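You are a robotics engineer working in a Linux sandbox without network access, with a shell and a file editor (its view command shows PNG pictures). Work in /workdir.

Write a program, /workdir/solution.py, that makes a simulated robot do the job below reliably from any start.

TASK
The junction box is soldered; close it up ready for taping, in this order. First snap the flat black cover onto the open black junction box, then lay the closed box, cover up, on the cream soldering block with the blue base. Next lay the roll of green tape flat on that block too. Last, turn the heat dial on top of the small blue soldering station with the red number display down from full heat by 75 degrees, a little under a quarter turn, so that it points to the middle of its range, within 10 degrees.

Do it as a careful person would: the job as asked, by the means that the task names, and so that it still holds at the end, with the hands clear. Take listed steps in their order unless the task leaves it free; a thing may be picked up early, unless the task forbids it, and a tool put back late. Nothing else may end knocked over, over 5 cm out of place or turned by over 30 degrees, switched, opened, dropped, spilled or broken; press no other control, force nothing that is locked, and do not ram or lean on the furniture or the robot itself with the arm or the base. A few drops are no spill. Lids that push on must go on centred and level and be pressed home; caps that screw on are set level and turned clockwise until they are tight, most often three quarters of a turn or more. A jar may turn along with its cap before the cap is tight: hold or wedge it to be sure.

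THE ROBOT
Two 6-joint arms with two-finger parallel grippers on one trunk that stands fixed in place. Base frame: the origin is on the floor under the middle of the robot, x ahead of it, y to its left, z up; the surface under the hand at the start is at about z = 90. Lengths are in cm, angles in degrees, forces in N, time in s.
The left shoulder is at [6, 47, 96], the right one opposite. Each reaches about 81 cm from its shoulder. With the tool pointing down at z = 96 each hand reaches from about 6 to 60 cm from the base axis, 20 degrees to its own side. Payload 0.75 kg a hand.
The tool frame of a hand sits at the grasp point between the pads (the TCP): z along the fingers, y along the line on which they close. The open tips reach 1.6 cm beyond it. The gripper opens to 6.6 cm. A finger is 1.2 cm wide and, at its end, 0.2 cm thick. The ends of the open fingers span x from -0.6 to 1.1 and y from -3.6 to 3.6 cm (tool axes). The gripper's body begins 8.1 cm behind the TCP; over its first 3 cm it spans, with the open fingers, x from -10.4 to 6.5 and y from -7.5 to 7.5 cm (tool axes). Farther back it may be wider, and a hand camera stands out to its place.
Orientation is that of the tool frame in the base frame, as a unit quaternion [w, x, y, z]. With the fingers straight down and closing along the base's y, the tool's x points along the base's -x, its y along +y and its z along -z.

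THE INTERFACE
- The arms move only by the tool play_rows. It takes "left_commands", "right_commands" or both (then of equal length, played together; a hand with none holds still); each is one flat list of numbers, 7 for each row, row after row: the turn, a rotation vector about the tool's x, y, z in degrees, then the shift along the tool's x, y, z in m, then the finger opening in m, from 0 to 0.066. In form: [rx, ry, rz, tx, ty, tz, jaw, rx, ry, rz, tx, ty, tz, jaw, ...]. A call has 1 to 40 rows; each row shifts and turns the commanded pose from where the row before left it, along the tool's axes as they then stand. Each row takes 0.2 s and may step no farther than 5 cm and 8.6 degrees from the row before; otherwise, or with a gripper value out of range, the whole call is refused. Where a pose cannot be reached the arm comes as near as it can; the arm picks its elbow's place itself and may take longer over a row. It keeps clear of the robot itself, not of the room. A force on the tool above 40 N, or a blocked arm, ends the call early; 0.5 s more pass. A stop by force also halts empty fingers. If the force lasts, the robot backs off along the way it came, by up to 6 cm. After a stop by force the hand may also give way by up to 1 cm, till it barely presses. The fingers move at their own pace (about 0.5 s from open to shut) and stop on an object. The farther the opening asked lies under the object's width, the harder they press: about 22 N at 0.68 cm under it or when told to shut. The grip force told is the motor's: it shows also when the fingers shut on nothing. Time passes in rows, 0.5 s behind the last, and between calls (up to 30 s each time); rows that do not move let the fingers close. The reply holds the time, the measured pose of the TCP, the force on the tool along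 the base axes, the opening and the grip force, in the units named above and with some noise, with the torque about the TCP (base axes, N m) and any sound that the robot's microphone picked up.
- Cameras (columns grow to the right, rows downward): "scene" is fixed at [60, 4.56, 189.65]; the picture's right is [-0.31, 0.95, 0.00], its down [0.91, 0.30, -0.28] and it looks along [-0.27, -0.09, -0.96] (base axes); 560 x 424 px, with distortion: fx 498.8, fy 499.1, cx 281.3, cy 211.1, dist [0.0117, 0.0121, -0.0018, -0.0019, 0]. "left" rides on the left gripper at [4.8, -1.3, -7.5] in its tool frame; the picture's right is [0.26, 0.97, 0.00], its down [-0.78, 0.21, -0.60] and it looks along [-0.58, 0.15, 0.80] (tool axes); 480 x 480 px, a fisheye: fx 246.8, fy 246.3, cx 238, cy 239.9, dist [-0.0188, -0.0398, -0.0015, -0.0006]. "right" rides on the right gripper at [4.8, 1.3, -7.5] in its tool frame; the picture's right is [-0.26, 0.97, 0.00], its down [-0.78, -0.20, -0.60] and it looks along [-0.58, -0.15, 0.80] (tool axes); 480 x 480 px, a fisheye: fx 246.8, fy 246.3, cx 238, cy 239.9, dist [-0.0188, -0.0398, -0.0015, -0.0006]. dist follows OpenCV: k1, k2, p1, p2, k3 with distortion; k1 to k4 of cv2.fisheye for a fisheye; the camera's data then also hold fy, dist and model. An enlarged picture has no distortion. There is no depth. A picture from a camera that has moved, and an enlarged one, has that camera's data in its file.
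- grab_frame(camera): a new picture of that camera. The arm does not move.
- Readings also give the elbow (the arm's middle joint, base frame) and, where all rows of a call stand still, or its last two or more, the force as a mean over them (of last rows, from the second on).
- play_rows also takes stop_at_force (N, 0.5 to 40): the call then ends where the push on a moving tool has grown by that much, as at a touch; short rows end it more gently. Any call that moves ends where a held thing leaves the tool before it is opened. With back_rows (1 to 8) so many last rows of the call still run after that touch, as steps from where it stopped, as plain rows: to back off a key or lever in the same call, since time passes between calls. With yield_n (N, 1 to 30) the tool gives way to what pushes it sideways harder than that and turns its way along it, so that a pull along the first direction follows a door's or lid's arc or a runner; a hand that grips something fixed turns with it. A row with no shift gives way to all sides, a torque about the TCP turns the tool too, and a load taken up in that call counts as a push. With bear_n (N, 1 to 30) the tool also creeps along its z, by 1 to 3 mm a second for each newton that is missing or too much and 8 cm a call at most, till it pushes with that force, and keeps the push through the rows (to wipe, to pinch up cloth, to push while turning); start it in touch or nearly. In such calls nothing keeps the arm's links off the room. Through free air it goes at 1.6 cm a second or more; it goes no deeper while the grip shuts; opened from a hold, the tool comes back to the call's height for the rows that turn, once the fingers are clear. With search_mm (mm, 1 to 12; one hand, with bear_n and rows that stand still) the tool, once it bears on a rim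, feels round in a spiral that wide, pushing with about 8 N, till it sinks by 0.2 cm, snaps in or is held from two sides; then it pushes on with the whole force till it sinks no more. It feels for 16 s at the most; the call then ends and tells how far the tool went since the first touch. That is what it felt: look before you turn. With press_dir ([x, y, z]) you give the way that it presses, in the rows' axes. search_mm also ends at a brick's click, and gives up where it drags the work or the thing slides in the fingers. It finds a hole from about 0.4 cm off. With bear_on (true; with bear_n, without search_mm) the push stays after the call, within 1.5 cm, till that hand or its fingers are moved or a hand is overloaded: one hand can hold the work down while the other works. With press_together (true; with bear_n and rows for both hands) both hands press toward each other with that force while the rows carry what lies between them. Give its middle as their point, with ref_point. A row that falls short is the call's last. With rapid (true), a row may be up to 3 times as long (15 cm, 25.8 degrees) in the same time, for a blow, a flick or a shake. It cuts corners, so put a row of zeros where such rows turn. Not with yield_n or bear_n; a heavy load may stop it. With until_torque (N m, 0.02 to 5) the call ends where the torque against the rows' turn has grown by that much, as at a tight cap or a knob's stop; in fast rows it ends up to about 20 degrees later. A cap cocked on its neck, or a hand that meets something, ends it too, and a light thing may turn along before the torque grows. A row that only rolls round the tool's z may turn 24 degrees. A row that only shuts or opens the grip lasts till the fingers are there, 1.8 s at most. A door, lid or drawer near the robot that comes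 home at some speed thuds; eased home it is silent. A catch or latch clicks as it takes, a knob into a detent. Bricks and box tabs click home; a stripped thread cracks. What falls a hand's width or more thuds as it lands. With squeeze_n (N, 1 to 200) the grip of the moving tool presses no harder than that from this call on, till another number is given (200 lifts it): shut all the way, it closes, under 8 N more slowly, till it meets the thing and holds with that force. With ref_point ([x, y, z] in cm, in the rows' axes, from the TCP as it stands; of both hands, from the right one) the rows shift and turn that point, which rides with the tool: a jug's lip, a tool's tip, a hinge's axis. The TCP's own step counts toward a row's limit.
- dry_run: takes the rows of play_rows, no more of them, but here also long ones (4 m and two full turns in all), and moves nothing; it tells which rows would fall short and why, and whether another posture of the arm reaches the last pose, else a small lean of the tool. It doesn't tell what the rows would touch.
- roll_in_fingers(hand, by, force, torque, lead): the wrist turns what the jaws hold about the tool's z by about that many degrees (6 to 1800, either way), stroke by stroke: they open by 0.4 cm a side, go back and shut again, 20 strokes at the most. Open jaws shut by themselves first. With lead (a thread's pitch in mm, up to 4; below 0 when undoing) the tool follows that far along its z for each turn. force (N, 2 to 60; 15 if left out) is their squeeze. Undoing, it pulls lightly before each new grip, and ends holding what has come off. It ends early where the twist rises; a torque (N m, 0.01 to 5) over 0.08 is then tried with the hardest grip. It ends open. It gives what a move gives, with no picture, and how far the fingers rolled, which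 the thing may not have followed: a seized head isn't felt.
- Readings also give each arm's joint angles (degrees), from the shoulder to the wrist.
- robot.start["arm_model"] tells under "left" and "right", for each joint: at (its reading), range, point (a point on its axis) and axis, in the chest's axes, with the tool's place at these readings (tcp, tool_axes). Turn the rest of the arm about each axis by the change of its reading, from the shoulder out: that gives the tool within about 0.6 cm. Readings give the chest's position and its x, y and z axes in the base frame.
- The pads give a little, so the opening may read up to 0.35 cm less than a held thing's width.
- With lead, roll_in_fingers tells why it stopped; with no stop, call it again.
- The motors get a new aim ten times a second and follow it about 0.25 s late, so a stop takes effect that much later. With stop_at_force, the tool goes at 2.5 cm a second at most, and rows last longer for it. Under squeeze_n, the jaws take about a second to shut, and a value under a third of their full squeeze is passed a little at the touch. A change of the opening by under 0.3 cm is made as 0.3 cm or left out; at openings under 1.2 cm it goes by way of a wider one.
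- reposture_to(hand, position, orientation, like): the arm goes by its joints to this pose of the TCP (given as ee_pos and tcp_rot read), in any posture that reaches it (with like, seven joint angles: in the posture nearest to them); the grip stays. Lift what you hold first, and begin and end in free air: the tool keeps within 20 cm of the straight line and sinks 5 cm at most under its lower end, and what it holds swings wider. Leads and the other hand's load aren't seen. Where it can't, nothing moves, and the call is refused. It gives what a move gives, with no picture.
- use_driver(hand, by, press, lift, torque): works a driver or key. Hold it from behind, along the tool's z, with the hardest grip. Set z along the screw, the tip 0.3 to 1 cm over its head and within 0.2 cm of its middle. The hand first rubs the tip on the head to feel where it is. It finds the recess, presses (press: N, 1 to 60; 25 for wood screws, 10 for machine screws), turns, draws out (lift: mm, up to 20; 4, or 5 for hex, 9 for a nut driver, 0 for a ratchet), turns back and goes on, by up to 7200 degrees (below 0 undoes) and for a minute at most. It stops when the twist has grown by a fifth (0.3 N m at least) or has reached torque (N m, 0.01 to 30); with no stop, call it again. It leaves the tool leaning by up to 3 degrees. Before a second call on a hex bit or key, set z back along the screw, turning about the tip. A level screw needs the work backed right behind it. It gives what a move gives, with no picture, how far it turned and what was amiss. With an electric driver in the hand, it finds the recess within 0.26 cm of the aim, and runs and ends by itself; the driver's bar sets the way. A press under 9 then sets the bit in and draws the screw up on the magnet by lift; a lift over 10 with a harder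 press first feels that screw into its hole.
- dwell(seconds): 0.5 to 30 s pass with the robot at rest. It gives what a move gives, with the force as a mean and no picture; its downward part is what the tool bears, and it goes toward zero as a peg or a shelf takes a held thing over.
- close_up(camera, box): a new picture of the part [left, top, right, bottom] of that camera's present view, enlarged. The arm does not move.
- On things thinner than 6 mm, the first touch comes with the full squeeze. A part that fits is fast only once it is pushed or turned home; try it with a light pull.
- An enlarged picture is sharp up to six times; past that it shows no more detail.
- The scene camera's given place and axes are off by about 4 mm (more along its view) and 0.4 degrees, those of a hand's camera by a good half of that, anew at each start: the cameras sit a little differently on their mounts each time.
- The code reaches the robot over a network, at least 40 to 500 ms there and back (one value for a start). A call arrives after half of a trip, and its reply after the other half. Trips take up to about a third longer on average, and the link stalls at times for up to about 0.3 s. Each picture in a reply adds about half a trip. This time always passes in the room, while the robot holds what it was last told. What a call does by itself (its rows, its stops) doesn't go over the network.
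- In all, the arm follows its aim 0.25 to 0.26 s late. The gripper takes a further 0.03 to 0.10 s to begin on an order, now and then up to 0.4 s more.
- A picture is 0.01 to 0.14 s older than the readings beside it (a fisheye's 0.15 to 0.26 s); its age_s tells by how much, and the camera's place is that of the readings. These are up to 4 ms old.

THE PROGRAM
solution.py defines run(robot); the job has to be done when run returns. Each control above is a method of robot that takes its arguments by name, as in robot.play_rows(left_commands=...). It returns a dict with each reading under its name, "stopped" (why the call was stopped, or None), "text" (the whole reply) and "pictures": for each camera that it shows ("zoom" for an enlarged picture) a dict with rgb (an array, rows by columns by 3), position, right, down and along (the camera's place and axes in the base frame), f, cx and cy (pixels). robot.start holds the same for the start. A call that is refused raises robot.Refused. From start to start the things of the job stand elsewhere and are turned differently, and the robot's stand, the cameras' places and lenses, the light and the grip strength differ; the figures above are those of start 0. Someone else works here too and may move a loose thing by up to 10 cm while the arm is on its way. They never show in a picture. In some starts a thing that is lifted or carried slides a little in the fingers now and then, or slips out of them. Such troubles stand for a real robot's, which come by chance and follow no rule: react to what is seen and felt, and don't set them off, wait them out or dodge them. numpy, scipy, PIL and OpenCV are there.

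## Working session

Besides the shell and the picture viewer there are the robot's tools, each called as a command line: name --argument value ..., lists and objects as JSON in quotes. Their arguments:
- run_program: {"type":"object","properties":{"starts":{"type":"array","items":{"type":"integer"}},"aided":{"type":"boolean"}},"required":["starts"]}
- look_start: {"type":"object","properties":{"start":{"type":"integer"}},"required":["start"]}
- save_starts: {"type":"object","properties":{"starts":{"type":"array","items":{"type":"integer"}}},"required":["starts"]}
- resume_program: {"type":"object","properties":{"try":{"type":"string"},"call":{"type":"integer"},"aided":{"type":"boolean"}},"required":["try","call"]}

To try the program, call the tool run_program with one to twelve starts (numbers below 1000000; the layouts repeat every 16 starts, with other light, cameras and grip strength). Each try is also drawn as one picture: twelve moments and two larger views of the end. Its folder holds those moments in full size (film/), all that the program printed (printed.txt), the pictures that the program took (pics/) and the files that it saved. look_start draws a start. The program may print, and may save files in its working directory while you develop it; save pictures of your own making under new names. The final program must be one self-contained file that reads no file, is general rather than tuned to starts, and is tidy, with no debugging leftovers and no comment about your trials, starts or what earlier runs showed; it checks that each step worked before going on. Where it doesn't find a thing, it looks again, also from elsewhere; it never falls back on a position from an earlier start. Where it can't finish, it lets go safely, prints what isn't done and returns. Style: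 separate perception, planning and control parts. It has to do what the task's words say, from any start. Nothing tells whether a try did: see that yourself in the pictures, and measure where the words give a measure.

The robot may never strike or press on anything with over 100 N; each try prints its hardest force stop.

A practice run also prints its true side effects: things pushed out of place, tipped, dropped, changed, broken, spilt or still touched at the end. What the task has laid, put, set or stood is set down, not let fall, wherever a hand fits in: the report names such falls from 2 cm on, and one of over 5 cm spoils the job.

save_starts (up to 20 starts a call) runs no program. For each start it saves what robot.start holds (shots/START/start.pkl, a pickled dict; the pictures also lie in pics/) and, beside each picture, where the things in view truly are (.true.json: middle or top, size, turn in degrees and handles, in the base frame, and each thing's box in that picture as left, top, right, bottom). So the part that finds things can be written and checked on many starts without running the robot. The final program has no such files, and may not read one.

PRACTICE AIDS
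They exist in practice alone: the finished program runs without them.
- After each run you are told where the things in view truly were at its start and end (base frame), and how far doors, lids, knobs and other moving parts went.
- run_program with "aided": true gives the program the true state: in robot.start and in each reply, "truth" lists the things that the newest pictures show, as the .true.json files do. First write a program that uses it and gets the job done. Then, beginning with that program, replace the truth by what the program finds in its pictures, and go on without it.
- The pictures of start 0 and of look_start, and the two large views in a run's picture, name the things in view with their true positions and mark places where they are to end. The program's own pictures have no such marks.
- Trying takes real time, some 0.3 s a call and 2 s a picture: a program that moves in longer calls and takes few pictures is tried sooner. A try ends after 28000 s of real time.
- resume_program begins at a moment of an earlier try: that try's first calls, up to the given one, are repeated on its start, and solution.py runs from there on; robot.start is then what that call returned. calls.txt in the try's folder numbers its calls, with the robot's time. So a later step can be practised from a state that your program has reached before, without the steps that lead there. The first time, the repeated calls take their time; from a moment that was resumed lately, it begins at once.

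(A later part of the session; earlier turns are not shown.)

```bash
cd /workdir && ls && wc -l src/*.py && cat dev/build.sh && cat src/p0_head.py src/p1_geometry.py src/p2_shapes.py
```

```text
debug.txt
dev
pics
runs
shots
solution.py
src
src_bak1
src_bak2
start0
view
   16 src/p0_head.py
  187 src/p1_geometry.py
   66 src/p2_shapes.py
  111 src/p3_view.py
  275 src/p4_belief.py
  162 src/p5_top.py
  115 src/p6_eyes.py
  232 src/p7_plan.py
   98 src/p8_control.py
  291 src/p9_job.py
 1553 total
#!/bin/bash
# usage: build.sh [extra dev file ...]
cd /workdir; cat src/p*.py > dev/lib.py; cat dev/lib.py "$@" > solution.py
"""Close a junction box, lay it and a roll of tape on a soldering block, and turn a heat dial down.

Perception fits shape models to the pictures and keeps one joint estimate of the things, the
cameras and the arms' reading errors. Planning picks grasps and places that are in reach and clear.
Control drives the soft arms. The job at the end strings these together and checks every step.
"""
from collections import namedtuple
from functools import cache, partial
from itertools import dropwhile, product

import cv2
import numpy as np
from numpy.lib.stride_tricks import sliding_window_view
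from scipy import ndimage, optimize
from scipy.spatial.transform import Rotation

# ======================================================================================
# Geometry. Lengths are in cm, angles in degrees, poses are 4 x 4 matrices.
# ======================================================================================

UP = np.array([0.0, 0.0, 1.0])

# The cells of a map of the bench.
CELL = 0.25
MAP_LOW, MAP_HIGH = np.array([16.0, -44.0]), np.array([92.0, 56.0])
MAP = np.stack(np.meshgrid(*(np.arange(a, b, CELL) for a, b in zip(MAP_LOW, MAP_HIGH)), indexing="ij"), -1)


def unit(v):
    v = np.asarray(v, float)
    return v / np.maximum(np.linalg.norm(v, axis=-1, keepdims=True), 1e-12)


def wrap(angle, period=360.0):
    return (angle + period / 2) % period - period / 2


def toward(heading):
    return np.array([np.cos(np.radians(heading)), np.sin(np.radians(heading)), 0.0])


def heading_of(v):
    return np.degrees(np.arctan2(v[..., 1], v[..., 0]))


def angle_between(a, b):
    return np.degrees(np.arccos(np.clip((unit(a) * unit(b)).sum(-1), -1, 1)))


def turn(rotvec):
    return cv2.Rodrigues(np.radians(np.asarray(rotvec, float)))[0]


def turn_vector(matrix):
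    return np.degrees(Rotation.from_matrix(matrix).as_rotvec())


def frame(position=(0, 0, 0), axes=np.eye(3)):
    pose = np.eye(4)
    pose[:3, :3], pose[:3, 3] = axes, position
    return pose


def upright(position, heading):
    return frame(position, turn(UP * heading))


def inverse(pose):
    return frame(-pose[:3, :3].T @ pose[:3, 3], pose[:3, :3].T)


def apply(pose, points):
    """The points as moved by a pose, or by each of a stack of poses."""
    origin = pose[:3, 3] if pose.ndim == 2 else pose[..., None, :3, 3]
    return np.asarray(points, float) @ pose[..., :3, :3].swapaxes(-1, -2) + origin


def shifted(pose, shift):
    return frame(pose[:3, 3] + shift, pose[:3, :3])


def nudged(pose, change):
    """The pose after a shift and a turn (six numbers) along its own axes."""
    return pose @ frame(change[:3], turn(change[3:]))


def tilt_of(pose):
    return angle_between(pose[:3, 2], UP)


def apart(first, second):
    """The distance between two poses, seen from above."""
    return np.linalg.norm(first[..., :2, 3] - second[..., :2, 3], axis=-1)


def difference(start, end):
    """The shift and turn (six numbers, along the axes of start) that lead from start to end."""
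    step = inverse(start) @ end
    return np.r_[step[:3, 3], turn_vector(step[:3, :3])]


def proper(axes):
    return Rotation.from_matrix(np.array(axes).T).as_matrix()


def cells(points):
    index = np.rint((points[..., :2] - MAP_LOW) / CELL).astype(int)
    return tuple(np.clip(index[..., axis], 0, MAP.shape[axis] - 1) for axis in (0, 1))


def disc(radius):
    return cv2.getStructuringElement(cv2.MORPH_ELLIPSE, (2 * round(radius / CELL) + 1,) * 2)


def footprint(points):
    hull = cv2.convexHull(np.stack(cells(points)[::-1], -1).astype(np.int32))
    return cv2.fillConvexPoly(np.zeros(MAP.shape[:2], np.uint8), hull, 1)


class Chain:
    """The kinematics of one arm, as its motors read it."""

    MOVING = [0, 1, 3, 4, 5, 6]

    def __init__(self, start, side):
        model = start["arm_model"][side]
        chest = frame(start["chest position"], proper(start["chest axes"]))
        self.rest = np.array(model["at"])[self.MOVING]
        self.limits = np.array(model["range"])[self.MOVING]
        self.points = apply(chest, model["point"])[self.MOVING]
        self.axes = unit(np.array(model["axis"])[self.MOVING]) @ chest[:3, :3].T
        self.tool = chest @ frame(model["tcp"], proper(model["tool_axes"]))
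        self.shoulder = self.points[1]
        stations = [self.shoulder, self.points[2], self.points[4], self.tool[:3, 3]]
        self.upper, self.fore, self.hand = np.linalg.norm(np.diff(stations, axis=0), axis=1)

    def links(self, joints):
        """The tool's pose, and a point on each joint's axis with that axis."""
        motion, points, axes = np.eye(4), [], []
        for point, axis, angle in zip(self.points, self.axes, joints - self.rest):
            points.append(apply(motion, point))
            axes.append(motion[:3, :3] @ axis)
            swing = turn(axis * angle)
            motion = motion @ frame(point - swing @ point, swing)
        return motion @ self.tool, np.array(points), np.array(axes)

    def forward(self, joints):
        return self.links(joints)[0]

    def solve(self, pose, near):
        """The joint angles nearest to the given ones that put the tool at the pose, or close to it."""
        joints = np.array(near, float)
        for _ in range(40):
            tool, points, axes = self.links(joints)
            error = np.r_[pose[:3, 3] - tool[:3, 3],
                          self.hand * np.radians(turn_vector(pose[:3, :3] @ tool[:3, :3].T))]
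            if np.abs(error).max() < 1e-4:
                break
            rates = np.hstack([np.cross(axes, tool[:3, 3] - points), self.hand * axes])
            step = np.degrees(np.linalg.solve(rates @ rates.T + 0.01 * np.eye(6), rates @ error))
            joints += step * min(1.0, 10 / np.abs(step).max())
        return joints

    def torques(self, joints, force):
        """The joint torques (N m) with which the tool exerts the force."""
        tool, points, axes = self.links(joints)
        return np.cross(axes, tool[:3, 3] - points) @ force / 100

    def weight_torques(self, joints):
        """Roughly, the torques (N m) of the arm's own weight about its joints."""
        tool, points, axes = self.links(joints)
        centres = [0.3 * points[1] + 0.7 * points[2], points[2:4].mean(0), points[3:5].mean(0),
                   apply(tool, (0, 0, -15)), apply(tool, (-1.5, 0, -9))]
        torques = np.zeros(6)
        for link, (weight, centre) in enumerate(zip((8, 3.5, 4, 2, 6), centres), 2):
            torques[:link] -= weight * np.cross(axes[:link], centre - points[:link])[:, 2] / 100
        return torques

    def bends(self, poses):
        """How far the elbow and the wrist are from straight, and the roll from its middle, at tool poses."""
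        span = poses[..., :3, 3] - self.hand * poses[..., :3, 2] - self.shoulder
        line, length = unit(span), np.linalg.norm(span, axis=-1, keepdims=True)
        along = np.minimum((length ** 2 + self.upper ** 2 - self.fore ** 2) / (2 * length), self.upper)
        upper = along * line + np.sqrt(self.upper ** 2 - along ** 2) * unit(UP - line * line[..., 2:])
        fore = unit(span - upper)
        roll = wrap(heading_of(poses[..., :3, 1]) - 90 - heading_of(span))
        return angle_between(upper, fore), angle_between(fore, poses[..., :3, 2]), roll

    def line(self, start, end, shares):
        """Tool poses on the straight line between two, turning the way that the roll joint can go."""
        bearings = [heading_of(pose[:3, 3] - self.hand * pose[:3, 2] - self.shoulder) for pose in (start, end)]
        swivel = wrap(bearings[1] - bearings[0]) + self.bends(end)[2] - self.bends(start)[2]
        rest = turn_vector(start[:3, :3].T @ turn(-UP * swivel) @ end[:3, :3])
        return [frame(start[:3, 3] + share * (end[:3, 3] - start[:3, 3]),
                      turn(UP * share * swivel) @ start[:3, :3] @ turn(share * rest)) for share in shares]

    def within_reach(self, pose):
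        """The pose, drawn in toward the shoulder as far as the elbow needs."""
        inward = unit((self.shoulder - pose[:3, 3] + self.hand * pose[:3, 2]) * (1, 1, 0))
        poses = np.array([shifted(pose, inward * way) for way in range(30)])
        return poses[np.argmax(self.bends(poses)[0] >= 28)]


# ======================================================================================
# Shapes. Each is a list of convex parts in the thing's own frame, z = 0 at its foot.
# ======================================================================================

BENCH = 90.0
FULL_GAP = 6.6
SIDES = ("left", "right")

# colour: the contrast that marks the part's outline, or None for a part that only hides others.
Part = namedtuple("Part", "corners bevel colour")


def slab(length, width, low, high, colour, bevel=0.0, corner=0.0, middle=0.0):
    corner = max(corner, bevel)
    ring = [np.array([middle + sx * (length / 2 - corner), sy * (width / 2 - corner), 0])
            + (corner - bevel) * toward(90 * quarter + angle)
            for quarter, (sx, sy) in enumerate([(1, 1), (-1, 1), (-1, -1), (1, -1)])
            for angle in ((0, 45, 90) if corner > bevel else (45,))]
    return Part(np.array([p + UP * z for p in ring for z in (low + bevel, high - bevel)]), bevel, colour)


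def drum(radius, low, high, colour, sides=36, pose=np.eye(4)):
    corners = [radius * toward(360 * k / sides) + UP * z for k in range(sides) for z in (low, high)]
    return Part(apply(pose, corners), 0.0, colour)


def finger_shape(gap):
    """Both fingers in the tool's frame, each from sections given as z, x range and y range."""
    pieces = [("dark", (1.57, (-0.12, 0.84), (0.0, 0.18)), (-1.4, (-1.22, 1.42), (0.31, 1.55))),
              (None, (-1.2, (-1.2, 1.45), (0.25, 1.55)), (-6.5, (-3.0, 2.0), (0.6, 3.2))),
              (None, (-4.0, (-1.0, 2.8), (0.7, 3.0)), (-8.0, (-2.0, 2.8), (0.7, 3.0)))]
    return [Part(np.array([(x, sign * (gap / 2 + y), z) for z, xs, ys in sections for x in xs for y in ys]),
                 0.0, colour) for colour, *sections in pieces for sign in (1, -1)]


def corners_of(shape):
    return np.vstack([part.corners + part.bevel * np.sign(part.corners - part.corners.mean(0)) for part in shape])


def hand_pose(heading, lean, tip):
    """The tool leaning toward the heading and closing level across it, the fingertips' low edge at tip."""
    axes = turn(UP * heading) @ turn((0, -lean, 0)) @ np.diag([-1.0, 1.0, -1.0])
    return frame(np.array(tip) - axes @ FINGERTIP, axes)


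FINGERTIP = np.array([0.84, 0.0, 1.57])
COVER_SEAT = frame((0, 0, 1.37))
TAPE_RADIUS, TAPE_BORE = 3.1, 1.75
BLOCK_TOP = np.array([10.0, 6.0, 2.0])
PANEL_HEIGHT, DIAL_HEIGHT, DIAL_BAR_WIDTH = 7.5, 9.5, 1.05

BOX = [slab(7.0, 3.6, 0, 1.65, "dark", bevel=0.19, corner=0.42),
       drum(0.67, 3.2, 4.94, "dark", sides=12, pose=frame((0, 0, 0.76), turn((0, 90, 0))))]
COVER = [slab(7.3, 3.9, 0.35, 0.7, "dark", bevel=0.1), slab(6.4, 3.0, 0, 0.35, None)]
SHAPES = {
    "box": BOX,
    "cover": COVER,
    "closed box": BOX + [COVER[0]._replace(corners=apply(COVER_SEAT, COVER[0].corners))],
    "tape": [drum(TAPE_RADIUS, 0, 1.9, "green wall"), drum(TAPE_RADIUS, 1.88, 1.9, "green top")],
    "block": [slab(23, 15, 0, 0.42, "blue", bevel=0.2), slab(20.6, 12.5, 0.4, BLOCK_TOP[2], None)],
    "station": [slab(15, 14, 0.3, 7.45, "blue wall", bevel=0.56, middle=3.5),
                slab(14.3, 13.3, 7.48, PANEL_HEIGHT, "slate", middle=3.5),
                slab(4.2, 10.0, PANEL_HEIGHT, 10.3, None, middle=6.5), drum(2.8, PANEL_HEIGHT, DIAL_HEIGHT, None, 12)],
}
```

```bash
cd /workdir && cat src/p3_view.py src/p4_belief.py
```

```text
# ======================================================================================
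# Perception: pictures
# ======================================================================================


def ramp(values, zero, one):
    return np.clip((values - zero) / (one - zero), 0, 1).astype(np.float32)


class View:
    """One picture, with its camera model and its colours taken against those of the bench."""

    LEVELS = {"dark": (0.22, 0.4), "black": (0.4, 0.9), "blue": (0.1, 0.3), "cream": (0.0, 0.2),
              "slate": (-0.2, -0.1)}

    def __init__(self, camera, picture, white=None):
        self.camera = camera
        self.focal = np.array([picture["f"], picture.get("fy", picture["f"])])
        self.centre = np.array([picture["cx"], picture["cy"]])
        self.distortion = picture.get("dist")
        self.fisheye = picture.get("model") == "fisheye"
        self.pose = frame(picture["position"], proper([picture[k] for k in ("right", "down", "along")]))
        self.size = np.array(picture["rgb"].shape[1::-1])
        levels = np.log(cv2.GaussianBlur(picture["rgb"].astype(np.float32), (0, 0), 0.7) + 25)
        self.white = self._bench_colour(levels) if white is None else white
        red, green, blue = np.moveaxis(levels - self.white, -1, 0)
        light = (red + green + blue) / 3
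        self.contrast = {"light": light, "dark": -light, "black": -light, "slate": red - blue - light / 2,
                         "blue": blue - red, "cream": 3 * (red - blue), "red": red - np.maximum(green, blue),
                         "green": 2 * (green - np.maximum(red, blue))}
        # From above, glossy walls mirror what is under them and show no colour of their own.
        for face in ("blue wall", "green wall") if camera in SIDES else ("green top",):
            self.contrast[face] = self.contrast[face.split()[0]]

    @staticmethod
    def _bench_colour(levels):
        """The commonest of the brighter, nearly grey colours."""
        colours = levels[::4, ::4].reshape(-1, 3)
        grey = colours[np.ptp(colours, axis=1) <= max(0.25, np.percentile(np.ptp(colours, axis=1), 30))]
        light = grey.mean(1)
        return np.median(grey[light > np.percentile(light, 90) - 0.3], axis=0)

    def pixels(self, points):
        """Where points, given in the camera's frame, lie in the picture."""
        x, y, z = np.moveaxis(points, -1, 0)
        if self.fisheye:
            radius = np.hypot(x, y) + 1e-9
            angle = np.minimum(np.arctan2(radius, z), 1.35)
            scale = angle * np.polyval([*self.distortion[::-1], 1], angle ** 2) / radius
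            x, y = x * scale, y * scale
        else:
            x, y = x / np.maximum(z, 1e-3), y / np.maximum(z, 1e-3)
            if self.distortion is not None:
                k1, k2, p1, p2, k3 = self.distortion
                r2 = x * x + y * y
                scale = np.polyval([k3, k2, k1, 1], r2)
                x, y = (x * scale + 2 * p1 * x * y + p2 * (r2 + 2 * x * x),
                        y * scale + 2 * p2 * x * y + p1 * (r2 + 2 * y * y))
        return np.stack([x, y], -1) * self.focal + self.centre

    def holds(self, pixels, margin=0):
        inside = ((pixels >= margin) & (pixels <= self.size - 1 - margin)).all(-1)
        if self.fisheye:
            inside &= np.linalg.norm(pixels - self.centre, axis=-1) < 0.97 * self.focal[0] - margin
        return inside

    def sample(self, colour, pixels):
        pixels = np.array(pixels, np.float32, ndmin=3)
        return cv2.remap(self.contrast[colour], pixels, None, cv2.INTER_LINEAR, borderMode=cv2.BORDER_REPLICATE)

    def share(self, colour, pixels):
        """From 0 to 1, how clearly the pixels have that colour."""
        return ramp(self.sample(colour, pixels), *self.LEVELS.get(colour, (0.15, 0.4)))

    def edges(self, colour, pixels, normals, reach):
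        """Along each normal, the offset and the strength of the best step out of that colour."""
        steps = np.arange(-np.ceil(reach.max()) - 2, np.ceil(reach.max()) + 2.1, 0.5)
        line = pixels[:, None] + normals[:, None] * steps[:, None]
        beside = (normals[:, ::-1] * (1, -1))[:, None]
        profile = sum(self.sample(colour, line + k * beside) for k in (-1, 0, 1)) / 3
        fall, steps = profile[:, :-4] - profile[:, 4:], steps[2:-2]
        best = 1 + np.argmax((fall * np.exp(-0.5 * (steps / (reach[:, None] + 1)) ** 4))[:, 1:-1], axis=1)
        before, peak, after = (fall[np.arange(len(best)), best + k] for k in (-1, 0, 1))
        between = 0.5 * (before - after) / np.minimum(before - 2 * peak + after, -1e-6)
        return steps[best] + 0.5 * np.clip(between, -1, 1), peak


def silhouette(corners, bevel, spacing):
    """Of a convex part in a camera's frame: points on its outline, their outward normals, and the
    planes through the camera that bound it. The spacing is an angle in radians."""
    rays = unit(corners)
    middle = unit(rays.mean(0))
    for _ in range(20):
        if (rays @ middle).min() > 0.1:
            break
        middle = unit(middle + 0.15 * rays[np.argmin(rays @ middle)])
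    across = np.linalg.svd(middle[None])[2][1:]
    flat = rays @ across.T / np.maximum(rays @ middle, 0.02)[:, None]
    order = cv2.convexHull((1000 * flat).astype(np.float32), returnPoints=False).ravel()
    starts, ends = corners[order], corners[np.roll(order, -1)]
    planes = unit(np.cross(starts, ends))
    planes *= -np.sign((planes @ rays.mean(0)).sum())
    run = np.r_[0, np.cumsum(np.linalg.norm(unit(starts) - unit(ends), axis=1))]
    marks = np.arange(spacing / 2, run[-1], spacing)
    edge = np.searchsorted(run, marks) - 1
    share = (marks - run[edge]) / np.diff(run)[edge]
    near, far = share * np.linalg.norm(starts[edge], axis=1), (1 - share) * np.linalg.norm(ends[edge], axis=1)
    points = starts[edge] + (near / (near + far))[:, None] * (ends - starts)[edge]
    return points + bevel * planes[edge], planes[edge], planes


# ======================================================================================
# Perception: one joint estimate of things, cameras and arms
# ======================================================================================

# parent: None for a thing that stands free, else the hand or the thing that it rides on.
Thing = namedtuple("Thing", "shape parent anchor")
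Outline = namedtuple("Outline", "name colour points pixels normals")
# blanks: outline points that cannot be judged, as the same colour lies on both sides.
Match = namedtuple("Match", "hits misses blanks")


def lying(shift, swing):
    """The spread of a pose that is level and at a known height."""
    return np.array([shift, shift, 0.005, 0.02, 0.02, swing])


def loose(shift, swing):
    return np.array([shift] * 3 + [swing] * 3)


def confirms(match):
    return match.hits >= max(10, 3 * match.misses, match.blanks)


def refutes(match):
    return match.misses >= max(12, 1.5 * match.hits)


class Belief:
    """A Gaussian over the things' poses, the cameras' mounts and the arms' joint errors."""

    BACKDROPS = ("block", "station")

    def __init__(self, start):
        self.mean, self.cov, self.slots, self.things = np.zeros(0), np.zeros((0, 0)), {}, {}
        self.chains = {side: Chain(start, side) for side in SIDES}
        self.mounts, self.joints, self.loads, self.last_places = {}, {}, {}, {}
        self.clutter = np.zeros(MAP.shape[:2])
        self._reset("scene camera", [0.4, 0.4, 0.8, 0.4, 0.4, 0.4])
        for side, chain in self.chains.items():
            self.mounts[side] = inverse(chain.tool) @ View(side, start["pictures"][side]).pose
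            self._reset(side + " camera", loose(0.25, 0.3))
            self._reset(side + " flange", loose(0.15, 0.2))
            self._reset(side + " offsets", [1.5, 2.0, 2.0, 3.0, 3.0, 2.5])
            self._reset(side + " sag", [0.01, 0.15, 0.3, 0.6, 0.5, 0.01])
            self.set_posture(side, chain.rest, start[side + "_finger_gap"])

    def _reset(self, name, spread):
        if name not in self.slots:
            self.slots[name] = slice(len(self.mean), len(self.mean) + 6)
            self.mean, self.cov = np.pad(self.mean, (0, 6)), np.pad(self.cov, (0, 6))
        slot = self.slots[name]
        self.mean[slot] = self.cov[slot] = self.cov[:, slot] = 0
        self.loosen(name, spread)

    def loosen(self, name, spread):
        self.cov[self.slots[name], self.slots[name]] += np.diag(np.square(spread))

    def put(self, name, pose, spread, parent=None):
        """Take it that the thing is at that pose in the base frame, and from now on rides on parent."""
        anchor = inverse(self.pose(parent)) @ pose if parent else pose
        self.things[name] = Thing(SHAPES[name], parent, anchor)
        self._reset(name, spread)

    def forget(self, *names):
        self.things = {name: thing for name, thing in self.things.items() if name not in names}

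    def lose(self, *names):
        """Forget the things, all but where they were last."""
        self.last_places.update({name: self.pose(name)[:2, 3] for name in names if name in self.things})
        self.forget(*names)

    def held_by(self, side):
        return next((name for name, thing in self.things.items() if name in SHAPES and thing.parent == side), None)

    def standing(self):
        return [name for name, thing in self.things.items() if not thing.parent]

    def bodies(self, *left_out):
        """The corners of each convex part of the standing things, but for the named ones."""
        return [apply(self.pose(name), corners_of([part]))
                for name in self.standing() if name not in left_out for part in SHAPES[name]]

    def tops(self, *left_out):
        """A map of the heights of the standing things, but for the named ones."""
        heights = [footprint(corners) * (corners[:, 2].max() - BENCH) for corners in self.bodies(*left_out)]
        return np.max([0 * self.clutter, *heights], axis=0)

    def ground(self, *left_out):
        """The same with the unknown things that clutter the bench."""
        return np.maximum(self.tops(*left_out), self.clutter)

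    def set_posture(self, side, joints, gap):
        way = np.linalg.norm(joints - self.joints.get(side, joints))
        self.loosen(side + " flange", loose(0.012, 0.03) * np.sqrt(way))
        self.joints[side], self.loads[side] = joints, self.chains[side].weight_torques(joints)
        self.things[side + " fingers"] = Thing(finger_shape(gap), side, np.eye(4))
        self._reset(side + " fingers", loose(0.01, 0.05))
        self._reset(side, loose(0.025, 0.08))

    def pose(self, name, state=None):
        """The pose of a thing, or the true pose of a hand's tool, in the base frame."""
        state = self.mean if state is None else state
        if name in SIDES:
            joints = self.joints[name] + self._joint_error(name, self.loads[name], state)
            base = nudged(self.chains[name].forward(joints), state[self.slots[name + " flange"]])
        else:
            _, parent, base = self.things[name]
            base = self.pose(parent, state) @ base if parent else base
        return nudged(base, state[self.slots[name]])

    def _joint_error(self, side, load, state):
        return state[self.slots[side + " offsets"]] + state[self.slots[side + " sag"]] * load

    def joints_for(self, side, pose, near):
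        """The joint readings at which the tool truly is at the pose."""
        chain = self.chains[side]
        true = chain.solve(pose @ inverse(nudged(np.eye(4), self.mean[self.slots[side + " flange"]])), near)
        rough = true - self._joint_error(side, chain.weight_torques(true), self.mean)
        return true - self._joint_error(side, chain.weight_torques(rough), self.mean)

    def camera_pose(self, view, state=None):
        state = self.mean if state is None else state
        given = self.pose(view.camera, state) @ self.mounts[view.camera] if view.camera in SIDES else view.pose
        return nudged(given, state[self.slots[view.camera + " camera"]])

    def observe(self, view, doubts):
        """Refine the estimate with a picture, and tell how well each thing's outline matched.

        doubts gives the spread by which certain things may have moved; the picture is used only if it
        confirms these. Other things that do not match are left out of the update."""
        saved = self.cov.copy()
        for name, spread in doubts.items():
            self.loosen(name, spread)
        names = [name for name, thing in self.things.items() if thing.parent in (None, view.camera)]
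        mean, cov, matches = self._fit(view, names)
        sound = [name for name, match in matches.items() if match.misses <= max(0.6 * match.hits, 2)]
        if len(sound) < len(matches) and set(doubts) <= set(sound):
            mean, cov, better = self._fit(view, sound)
            matches.update(better)
        if all(confirms(matches[name]) for name in doubts):
            self.mean, self.cov = mean, cov
        else:
            self.cov = saved
        return matches

    def try_out(self, view, name):
        """How well the thing's outline can be matched to the picture. The estimate is left as it is."""
        return self._fit(view, [name])[2][name]

    def _fit(self, view, names):
        """Seek edges near the predicted outlines and solve for the state, in ever narrower bands."""
        root = np.linalg.cholesky(self.cov + 1e-10 * np.eye(len(self.mean)))
        change = np.zeros(len(root))
        if view.camera in SIDES:
            change += self._rough(view, [name for name in self.standing() if name in names], None, root)
            held = self.held_by(view.camera)
            change += self._rough(view, [held], held, root) if held in names else 0
        matches = {name: Match(0, 0, 0) for name in names}
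        for band in (18, 12, 8, 5, 3, 2, 2):
            state = self.mean + root @ change
            outlines = self._outlines(view, names, state)
            if not outlines:
                return self.mean, self.cov, matches
            owners = np.array([o.name for o in outlines for _ in o.points])
            slopes, scales = self._slopes(view, outlines, state)
            slopes = slopes @ root
            noise = np.hypot(0.25, 0.015 * scales)
            reach = np.minimum(3 * np.linalg.norm(slopes, axis=1), band) + 2 * noise
            ends = np.cumsum([len(o.points) for o in outlines])
            offsets, strengths = np.hstack([view.edges(o.colour, o.pixels, o.normals, part)
                                            for o, part in zip(outlines, np.split(reach, ends))])
            crowding = np.maximum((owners[:, None] == owners).sum(1) / 20, 1)
            slack = np.maximum(1.5 * noise, reach / 4)
            wanted = offsets + slopes @ change
            for widening in (4, 2, 1, 1, 1):
                misfit = (wanted - slopes @ change) / (widening * slack)
                weights = ramp(strengths, 0.05, 0.2) / (1 + misfit ** 2) ** 2 / (crowding * noise ** 2)
                information = np.eye(len(change)) + slopes.T @ (weights[:, None] * slopes)
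                change = np.linalg.solve(information, slopes.T @ (weights * wanted))
        hit = (np.abs(wanted - slopes @ change) < 0.5 + 3 * noise) & (strengths > 0.08)
        blank = np.hstack([np.minimum(*(view.share(o.colour, o.pixels + k * o.normals) for k in (-3, 4)))
                           for o in outlines])[0] > 0.5
        for name in names:
            matches[name] = Match(*(int(kind[owners == name].sum()) for kind in (hit, ~hit & ~blank, ~hit & blank)))
        self.last_fit = (outlines, hit, blank, change @ change)  # DEV
        return self.mean + root @ change, root @ np.linalg.solve(information, root.T), matches

    def _outlines(self, view, names, state):
        """The stretches of the named things' outlines that nothing known hides."""
        seen_from = inverse(self.camera_pose(view, state))
        parts = []
        for name, thing in self.things.items():
            pose = seen_from @ self.pose(name, state)
            for part in thing.shape:
                corners = apply(pose, part.corners)
                if unit(corners.mean(0))[2] > 0.1:
                    margin = (part.bevel + 0.03) / np.linalg.norm(corners.mean(0))
                    parts.append((name, part, pose, margin, *silhouette(corners, part.bevel, 5 / view.focal[0])))
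        outlines = []
        for rank, (name, part, pose, _, points, normals, _) in enumerate(parts):
            if name not in names or part.colour not in view.contrast:
                continue
            pixels = view.pixels(points)
            free = view.holds(pixels, 4)
            for index, (owner, other, _, margin, _, _, planes) in enumerate(parts):
                over = other.colour == part.colour or (index > rank and other.colour in (None, *view.contrast))
                if index != rank and (over if owner == name else owner not in self.BACKDROPS):
                    blur = 0 if owner == name and other.colour == part.colour else 3 / view.focal[0]
                    free &= (unit(points) @ planes.T).max(1) > margin + blur
            if free.any():
                outward = unit(view.pixels(points + 0.01 * normals) - pixels)
                outlines.append(Outline(name, part.colour, apply(inverse(pose), points[free]), pixels[free],
                                        outward[free]))
        return outlines

    def _rates(self, function, names, state):
        """The derivative of a function of the state, which depends only on what the names stand for."""
        slots = set()
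        for name in names:
            while name:
                slots |= {key for key in self.slots if key == name or key.startswith(name + " ")}
                name = self.things[name].parent if name in self.things else None
        value = function(state)
        rates = np.zeros((len(value), len(state)))
        for index in (i for key in slots for i in range(len(state))[self.slots[key]]):
            moved = state.copy()
            moved[index] += 1e-4
            rates[:, index] = (function(moved) - value) / 1e-4
        return rates

    def _slopes(self, view, outlines, state):
        """How the outline points move along their normals with the state, and their pixels per cm."""
        names = {o.name for o in outlines}
        normals = np.vstack([o.normals for o in outlines])

        def in_camera(state):
            seen_from = inverse(self.camera_pose(view, state))
            poses = {name: seen_from @ self.pose(name, state) for name in names}
            return np.vstack([apply(poses[o.name], o.points) for o in outlines])

        slopes = self._rates(lambda s: (view.pixels(in_camera(s)) * normals).sum(1), names | {view.camera}, state)
        return slopes, view.focal[0] / np.linalg.norm(in_camera(state), axis=1)

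    def _rough(self, view, names, pivot, root):
        """Where a group of things is poorly known as the camera sees it: the change of state, in units of
        the spread, that best lays their outlines over their colours. The group turns about the pivot
        thing, or else about the camera."""
        camera = self.camera_pose(view)

        def seen(state):
            return inverse(self.camera_pose(view, state)) @ (self.pose(pivot, state) if pivot else camera)

        centre = seen(self.mean)
        rates = self._rates(lambda state: difference(centre, seen(state)), [view.camera, pivot], self.mean) @ root
        prior = rates @ rates.T
        if np.trace(prior[:3, :3]) < 0.4:
            return np.zeros(len(root))
        outlines = self._outlines(view, names, self.mean)
        random, best, spread = np.random.default_rng(0), np.zeros(6), prior
        for count, depth in ((4000, 7), (1500, 5), (1000, 4), (1000, 3)):
            guesses = np.vstack([best, random.multivariate_normal(best, spread, count)])
            poses = np.tile(np.eye(4), (len(guesses), 1, 1))
            poses[:, :3, :3] = Rotation.from_rotvec(guesses[:, 3:], degrees=True).as_matrix()
            poses[:, :3, 3] = guesses[:, :3]
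            scores = -0.1 * (guesses * np.linalg.solve(prior, guesses.T).T).sum(1)
            for o in outlines:
                pixels = view.pixels(apply(centre @ poses @ inverse(camera @ centre) @ self.pose(o.name), o.points))
                inner, outer = (view.share(o.colour, pixels + k * depth * o.normals) for k in (-0.7, 1))
                scores += ((inner - outer) * view.holds(pixels, depth)).sum(1)
            good = guesses[np.argsort(-scores)[:25]]
            best, spread = good[0], 0.7 * np.cov(good.T) + 0.002 * prior
        return rates.T @ np.linalg.solve(prior, best)
```

```bash
cd /workdir && cat src/p5_top.py src/p6_eyes.py
```

```text
# ======================================================================================
# Perception: maps of the bench
# ======================================================================================


def oblong(length, width, middle=0.0):
    return lambda x, y: (np.abs(x - middle) <= length / 2) & (np.abs(y) <= width / 2)


def ring(inner, outer):
    return lambda x, y: (np.hypot(x, y) >= inner) & (np.hypot(x, y) <= outer)


def without(region, *holes):
    return lambda x, y: region(x, y) & ~np.any([hole(x, y) for hole in holes], axis=0)


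def terminals(x, y):
    return oblong(1.1, 1.2, 1.4)(np.abs(x), y)


def points_in(region, step):
    x, y = np.mgrid[-128:129, -128:129] * step
    return np.stack([x, y, 0 * x], -1)[region(x, y)]


@cache
def samples_of(region, count=48):
    """Points spread evenly over the region."""
    points = points_in(region, 0.11)
    return points[(np.arange(count) * 0.618034 % 1 * len(points)).astype(int)]


@cache
def sole_of(name, margin):
    """Points spread under a loose thing, out to a margin round it."""
    if name == "tape":
        return points_in(ring(0, TAPE_RADIUS + margin), (TAPE_RADIUS + margin) / 4.2)
    x, y = np.meshgrid(np.linspace(-1, 1, 9) * (3.6 + margin), np.linspace(-1, 1, 5) * (1.9 + margin))
    gland = [] if name == "cover" else [(4.9 + margin, aside * (0.7 + margin), 0) for aside in (-1, 0, 1)]
    return np.array([*zip(x.ravel(), y.ravel(), 0 * x.ravel()), *gland])


def outline(length, width, height, weight):
    """The pattern of an oblong's four edges."""
    return [(0.6 * weight, "edge along", height, lambda x, y: oblong(length - 0.6, 0.24)(x, np.abs(y) - width / 2)),
            (0.4 * weight, "edge across", height, lambda x, y: oblong(0.24, width - 0.6, length / 2)(np.abs(x), y))]


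def cover_face(height):
    """The pattern of the cover: a plain dark oblong with a line of white print."""
    plain = without(oblong(6.2, 2.8), oblong(5.6, 1.7))
    return [(0.2, "dark", height, plain), (-0.5, "edge", height, plain), (0.35, "print", height, oblong(4.2, 0.3)),
            *outline(7.3, 3.9, height, 0.45)]


GLAND = [(0.15, "dark", 0.8, oblong(0.9, 0.9, 4.35)), (-0.1, "dark", 0.8, oblong(0.9, 0.9, -4.35))]
PANEL = without(oblong(13.8, 12.8, 3.5), oblong(4.5, 10, 6.5))

# How each thing looks from above: the period of its heading, and its features. Each of these is given as
# weight, kind, height and region. A perfect fit scores about 1.
Pattern = namedtuple("Pattern", "period features")
PATTERNS = {
    "tape": Pattern(1, [(1.0, "green", 1.9, ring(2.2, 2.9)), (-0.5, "green", 1.9, ring(0, 1.4)),
                        (-0.5, "green", 1.0, ring(4.0, 4.6))]),
    "block": Pattern(180, [(0.3, "cream", 2.0, oblong(19.5, 11.5)), (-0.7, "blue", 2.0, oblong(20, 12)),
                           (0.8, "blue", 0.4, without(oblong(22.7, 14.7), oblong(21.6, 13.5)))]),
    "box": Pattern(360, [(0.45, "black", 1.2, without(oblong(6.7, 3.3), oblong(5.2, 2.2))),
                         (-0.6, "black", 0.4, terminals), *outline(7.0, 3.6, 1.2, 0.45), *GLAND]),
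    "cover": Pattern(180, cover_face(0.7)),
    "closed box": Pattern(360, cover_face(2.07) + GLAND),
    "station": Pattern(360, [(0.7, "dark", PANEL_HEIGHT, PANEL), (-0.4, "blue", PANEL_HEIGHT, PANEL),
                             (0.6, "red", 10.3, oblong(2.6, 7.6, 6.5)),
                             (-0.3, "dark", PANEL_HEIGHT, without(oblong(18, 17, 3.5), oblong(15.5, 14.5, 3.5)))]),
}


class TopView:
    """A picture laid out over the bench as if seen from straight above."""

    REACH = 64  # cells from the middle of the largest pattern to its rim

    def __init__(self, view, camera_pose):
        self.view, self.camera_pose = view, camera_pose

    def _pixels(self, grid, height, pose=frame(UP * BENCH)):
        return self.view.pixels(apply(inverse(self.camera_pose) @ pose, np.insert(grid, 2, height, axis=-1)))

    def _feature(self, kind, pixels):
        """A function of a thing's heading that tells, from 0 to 1, how clearly each cell of a grid shows
        that kind of feature."""
        seen, light = self.view.holds(pixels), cv2.GaussianBlur(self.view.sample("light", pixels), (0, 0), 0.7)
        slope = np.stack(np.gradient(light, CELL), -1) * seen[..., None]
        if kind in ("edge along", "edge across"):
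            def edge(heading):
                axes = turn(UP * (heading + 90 * (kind == "edge along")))[:2, :2].astype(np.float32)
                return ramp(np.abs(slope @ axes) @ np.float32([1, -1]), 0.05, 0.25)
            return edge
        if kind == "edge":
            shares = ramp(np.linalg.norm(slope, axis=-1), 0.1, 0.3)
        elif kind == "print":
            shares = ramp(cv2.morphologyEx(light, cv2.MORPH_TOPHAT, disc(0.75)), 0.02, 0.08) * seen
        else:
            shares = np.where(seen, self.view.share(kind, pixels), np.float32(0.3))
        return lambda heading: shares

    def likeness(self, name, pose):
        grid = np.moveaxis(np.mgrid[-self.REACH:self.REACH, -self.REACH:self.REACH], 0, -1) * CELL
        return sum(weight * self._feature(kind, self._pixels(grid, height, pose))(0)[region(*grid.T).T].mean()
                   for weight, kind, height, region in PATTERNS[name].features)

    def candidates(self, name, near=None, count=5):
        """The poses on the bench at which the thing fits best, the best first. Those far from near count less."""
        period, features = PATTERNS[name]
        maps = [self._feature(kind, self._pixels(MAP, height)) for _, kind, height, _ in features]
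        best, headings = np.full(MAP.shape[:2], -np.inf), np.zeros(MAP.shape[:2])
        for heading in range(0, period, 6):
            scores = 0
            for shares, (weight, _, _, region) in zip(maps, features):
                offsets = np.rint(samples_of(region) @ turn(UP * heading).T / CELL).astype(int) + self.REACH
                windows = sliding_window_view(np.pad(shares(heading), self.REACH), best.shape)
                scores = scores + weight / len(offsets) * sum(windows[x, y] for x, y, _ in offsets)
            headings, best = np.where(scores > best, heading, headings), np.maximum(scores, best)
        if near is not None:
            best -= 0.3 * ramp(np.linalg.norm(MAP - near, axis=-1), 8, 30)
        self.last_scores = []  # DEV
        for _ in range(count):
            cell = np.unravel_index(np.argmax(best), best.shape)
            if best[cell] < 0.35:
                return
            self.last_scores.append(best[cell])  # DEV
            yield upright((*MAP[cell], BENCH), headings[cell])
            best[np.linalg.norm(MAP - MAP[cell], axis=-1) < 2.0] = -np.inf

    def not_bench(self):
        """The cells that the picture does not show as bare bench."""
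        pixels = self._pixels(MAP, 0)
        tinted = np.max([self.view.share(colour, pixels) for colour in ("dark", "blue", "green", "light")], 0) > 0.5
        edged = ndimage.gaussian_gradient_magnitude(self.view.sample("light", pixels), 0.7) > 0.03
        return tinted | edged | ~self.view.holds(pixels)

    def clutter(self, known):
        """Heights of all that stands on the bench apart from the known convex bodies, each guessed from
        the area that it covers. What the picture does not show counts as tall."""
        odd, eye = self.not_bench().astype(np.uint8), self.camera_pose[:3, 3]
        for corners in known:
            shadow = eye + (corners - eye) * (BENCH - eye[2]) / (corners[:, 2:] - eye[2])
            odd[cv2.dilate(footprint(shadow), disc(1.0)) > 0] = 0
        odd = cv2.morphologyEx(odd, cv2.MORPH_CLOSE, disc(0.5))
        odd = (odd | (self._areas(1 - odd) < 45)) & (self._areas(odd) + 9 * (1 - odd) > 8)
        bulky = cv2.morphologyEx(odd, cv2.MORPH_OPEN, disc(1.5))
        free = self._areas(1 - bulky)
        bench = (MAP > np.percentile(MAP[free == free.max()], 1, axis=0) + 1).all(-1)
        heights = np.interp(self._areas(bulky & bench), (70, 110, 350, 450), (4.3, 7.5, 7.5, 17))
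        return cv2.erode(np.where(bench, np.where(bulky, heights, odd), 0.5), disc(0.25))

    @staticmethod
    def _areas(mask):
        labels = ndimage.label(mask)[0]
        return np.bincount(labels.ravel())[labels] * (labels > 0) * CELL ** 2


# ======================================================================================
# Perception: looking
# ======================================================================================


class Eyes:
    """Takes pictures and keeps the belief up to date with them."""

    def __init__(self, robot, belief):
        self.robot, self.belief = robot, belief
        self.scene = View("scene", robot.start["pictures"]["scene"])

    def view(self, camera):
        view = View(camera, self.robot.grab_frame(camera=camera)["pictures"][camera])
        if camera == "scene":
            self.scene = view
        return view

    def close_up(self, points):
        """An enlarged scene picture round the points."""
        pixels = self.scene.pixels(apply(inverse(self.belief.camera_pose(self.scene)), points))
        half = max(9.0, *(np.ptp(pixels, axis=0) / 2 + 10) / (4, 3)) * np.array([4, 3])
        middle = np.clip((pixels.min(0) + pixels.max(0)) / 2, half, self.scene.size - half)
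        box = np.r_[middle - half, middle + half].astype(int).tolist()
        return View("scene", self.robot.close_up(camera="scene", box=box)["pictures"]["zoom"], self.scene.white)

    def find_fingers(self, side):
        """Fit a hand camera's mount to its fingers. The lighter of two pictures hides dark things behind them."""
        picture = self.robot.grab_frame(camera=side)["pictures"][side]
        lighter = np.maximum(picture["rgb"], self.robot.start["pictures"][side]["rgb"])
        self.belief.observe(View(side, {**picture, "rgb": lighter}), {side + " fingers": loose(0, 0)})

    def survey(self, names, camera="scene"):
        """Confirm or find the things with one camera. Return those that are missing."""
        belief, view = self.belief, self.view(camera)
        if camera in SIDES:
            belief.observe(view, {})
        verdicts = {name: self._verify(name, self._closer(view, name, belief.pose(name)))
                    for name in names if name in belief.things}
        hidden = {name: belief.pose(name) for name in verdicts if verdicts[name] == "unclear"}
        lost = [name for name in names if verdicts.get(name) != "there"]
        belief.lose(*lost)
        for name in lost:
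            if not self._find(name, view) and name in hidden:
                belief.put(name, hidden[name], lying(0.3, 4))
        return [name for name in names if name not in belief.things]

    def map_clutter(self):
        self.belief.clutter = self._from_above(self.scene).clutter(self.belief.bodies())

    def unsure_ground(self, side):
        """The cells that a hand's camera does not show as bare bench."""
        return self._from_above(self.view(side)).not_bench()

    def _from_above(self, view):
        return TopView(view, self.belief.camera_pose(view))

    def _closer(self, view, name, pose):
        return self.close_up(apply(pose, corners_of(SHAPES[name]))) if view.camera == "scene" else view

    def _find(self, name, view):
        def hits(pose):
            self.belief.put(name, *self._resting(name, pose, self.belief.camera_pose(view)[:3, 3]))
            return self.belief.try_out(closer, name).hits

        for pose in self._from_above(view).candidates(name, self.belief.last_places.get(name)):
            if view.camera in SIDES and self.belief.clutter[cells(pose[:3, 3])] > PANEL_HEIGHT:
                continue
            closer = self._closer(view, name, pose)
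            if name in ("box", "closed box"):  # A dark neighbour can pass for the gland.
                pose = max(pose, pose @ upright((0, 0, 0), 180), key=hits)
            if hits(pose) and self._verify(name, closer) == "there":
                return True
            self.belief.forget(name)
        return False

    def _verify(self, name, view):
        saved = self.belief.mean, self.belief.cov.copy()
        match = self.belief.observe(view, {name: lying(0.2, 1.6)})[name]
        self.last_likeness = self._from_above(view).likeness(name, self.belief.pose(name))  # DEV
        if confirms(match) and self._from_above(view).likeness(name, self.belief.pose(name)) > 0.7:
            return "there"
        self.belief.mean, self.belief.cov = saved
        return "gone" if refutes(match) else "unclear"

    def _resting(self, name, pose, eye):
        """The pose and its spread for a thing seen as if on the bench, once it rests on what is under it."""
        if name in Belief.BACKDROPS:
            return pose, lying(1.5, 3)
        heights, sole = self.belief.tops(name), sole_of(name, -0.4)
        for _ in range(2):
            under = heights[cells(apply(pose, sole))]
            *slope, foot = optimize.linprog([0, 0, 1], A_ub=-(sole + UP), b_ub=-under, bounds=(None, None)).x
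            pose = shifted(pose, (eye - pose[:3, 3]) * (BENCH + foot - pose[2, 3]) / (eye[2] - pose[2, 3]))
        if np.ptp(under) < 0.1:
            return pose, lying(1.5, 3)
        return nudged(pose, np.r_[0, 0, 0, np.degrees(np.arctan([slope[1], -slope[0], 0]))]), loose(0.5, 6)

    def dial_angle(self):
        """Where the dial's white mark points, counter-clockwise from the middle of its range, or None."""
        view = self.close_up(apply(self.belief.pose("station"), SHAPES["station"][1].corners))
        self.belief.observe(view, {"station": lying(0.03, 0.2)})
        seen = inverse(self.belief.camera_pose(view)) @ self.belief.pose("station")
        grid = np.insert(np.mgrid[-80:81, -80:81].T * 0.03, 2, DIAL_HEIGHT, axis=-1)
        light = np.exp(view.sample("light", view.pixels(apply(seen, grid))))
        labels, count = ndimage.label(light > np.percentile(light, (50, 99.5)).mean())
        for patch in (grid[labels == label][:, :2] for label in range(1, count + 1)):
            spreads, axes = np.linalg.eigh(np.cov(patch.T, bias=True))
            along = axes[:, 1] @ patch.mean(0)
            if np.allclose(12 * spreads, (0.1, 2.0), rtol=0.4, atol=0.12) and abs(abs(along) - 1.08) < 0.5:
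                self.last_pivot = patch.mean(0) - 1.08 * axes[:, 1] * np.sign(along), np.sqrt(12 * spreads)  # DEV
                return float(heading_of(axes[:, 1] * along))
        return None
```

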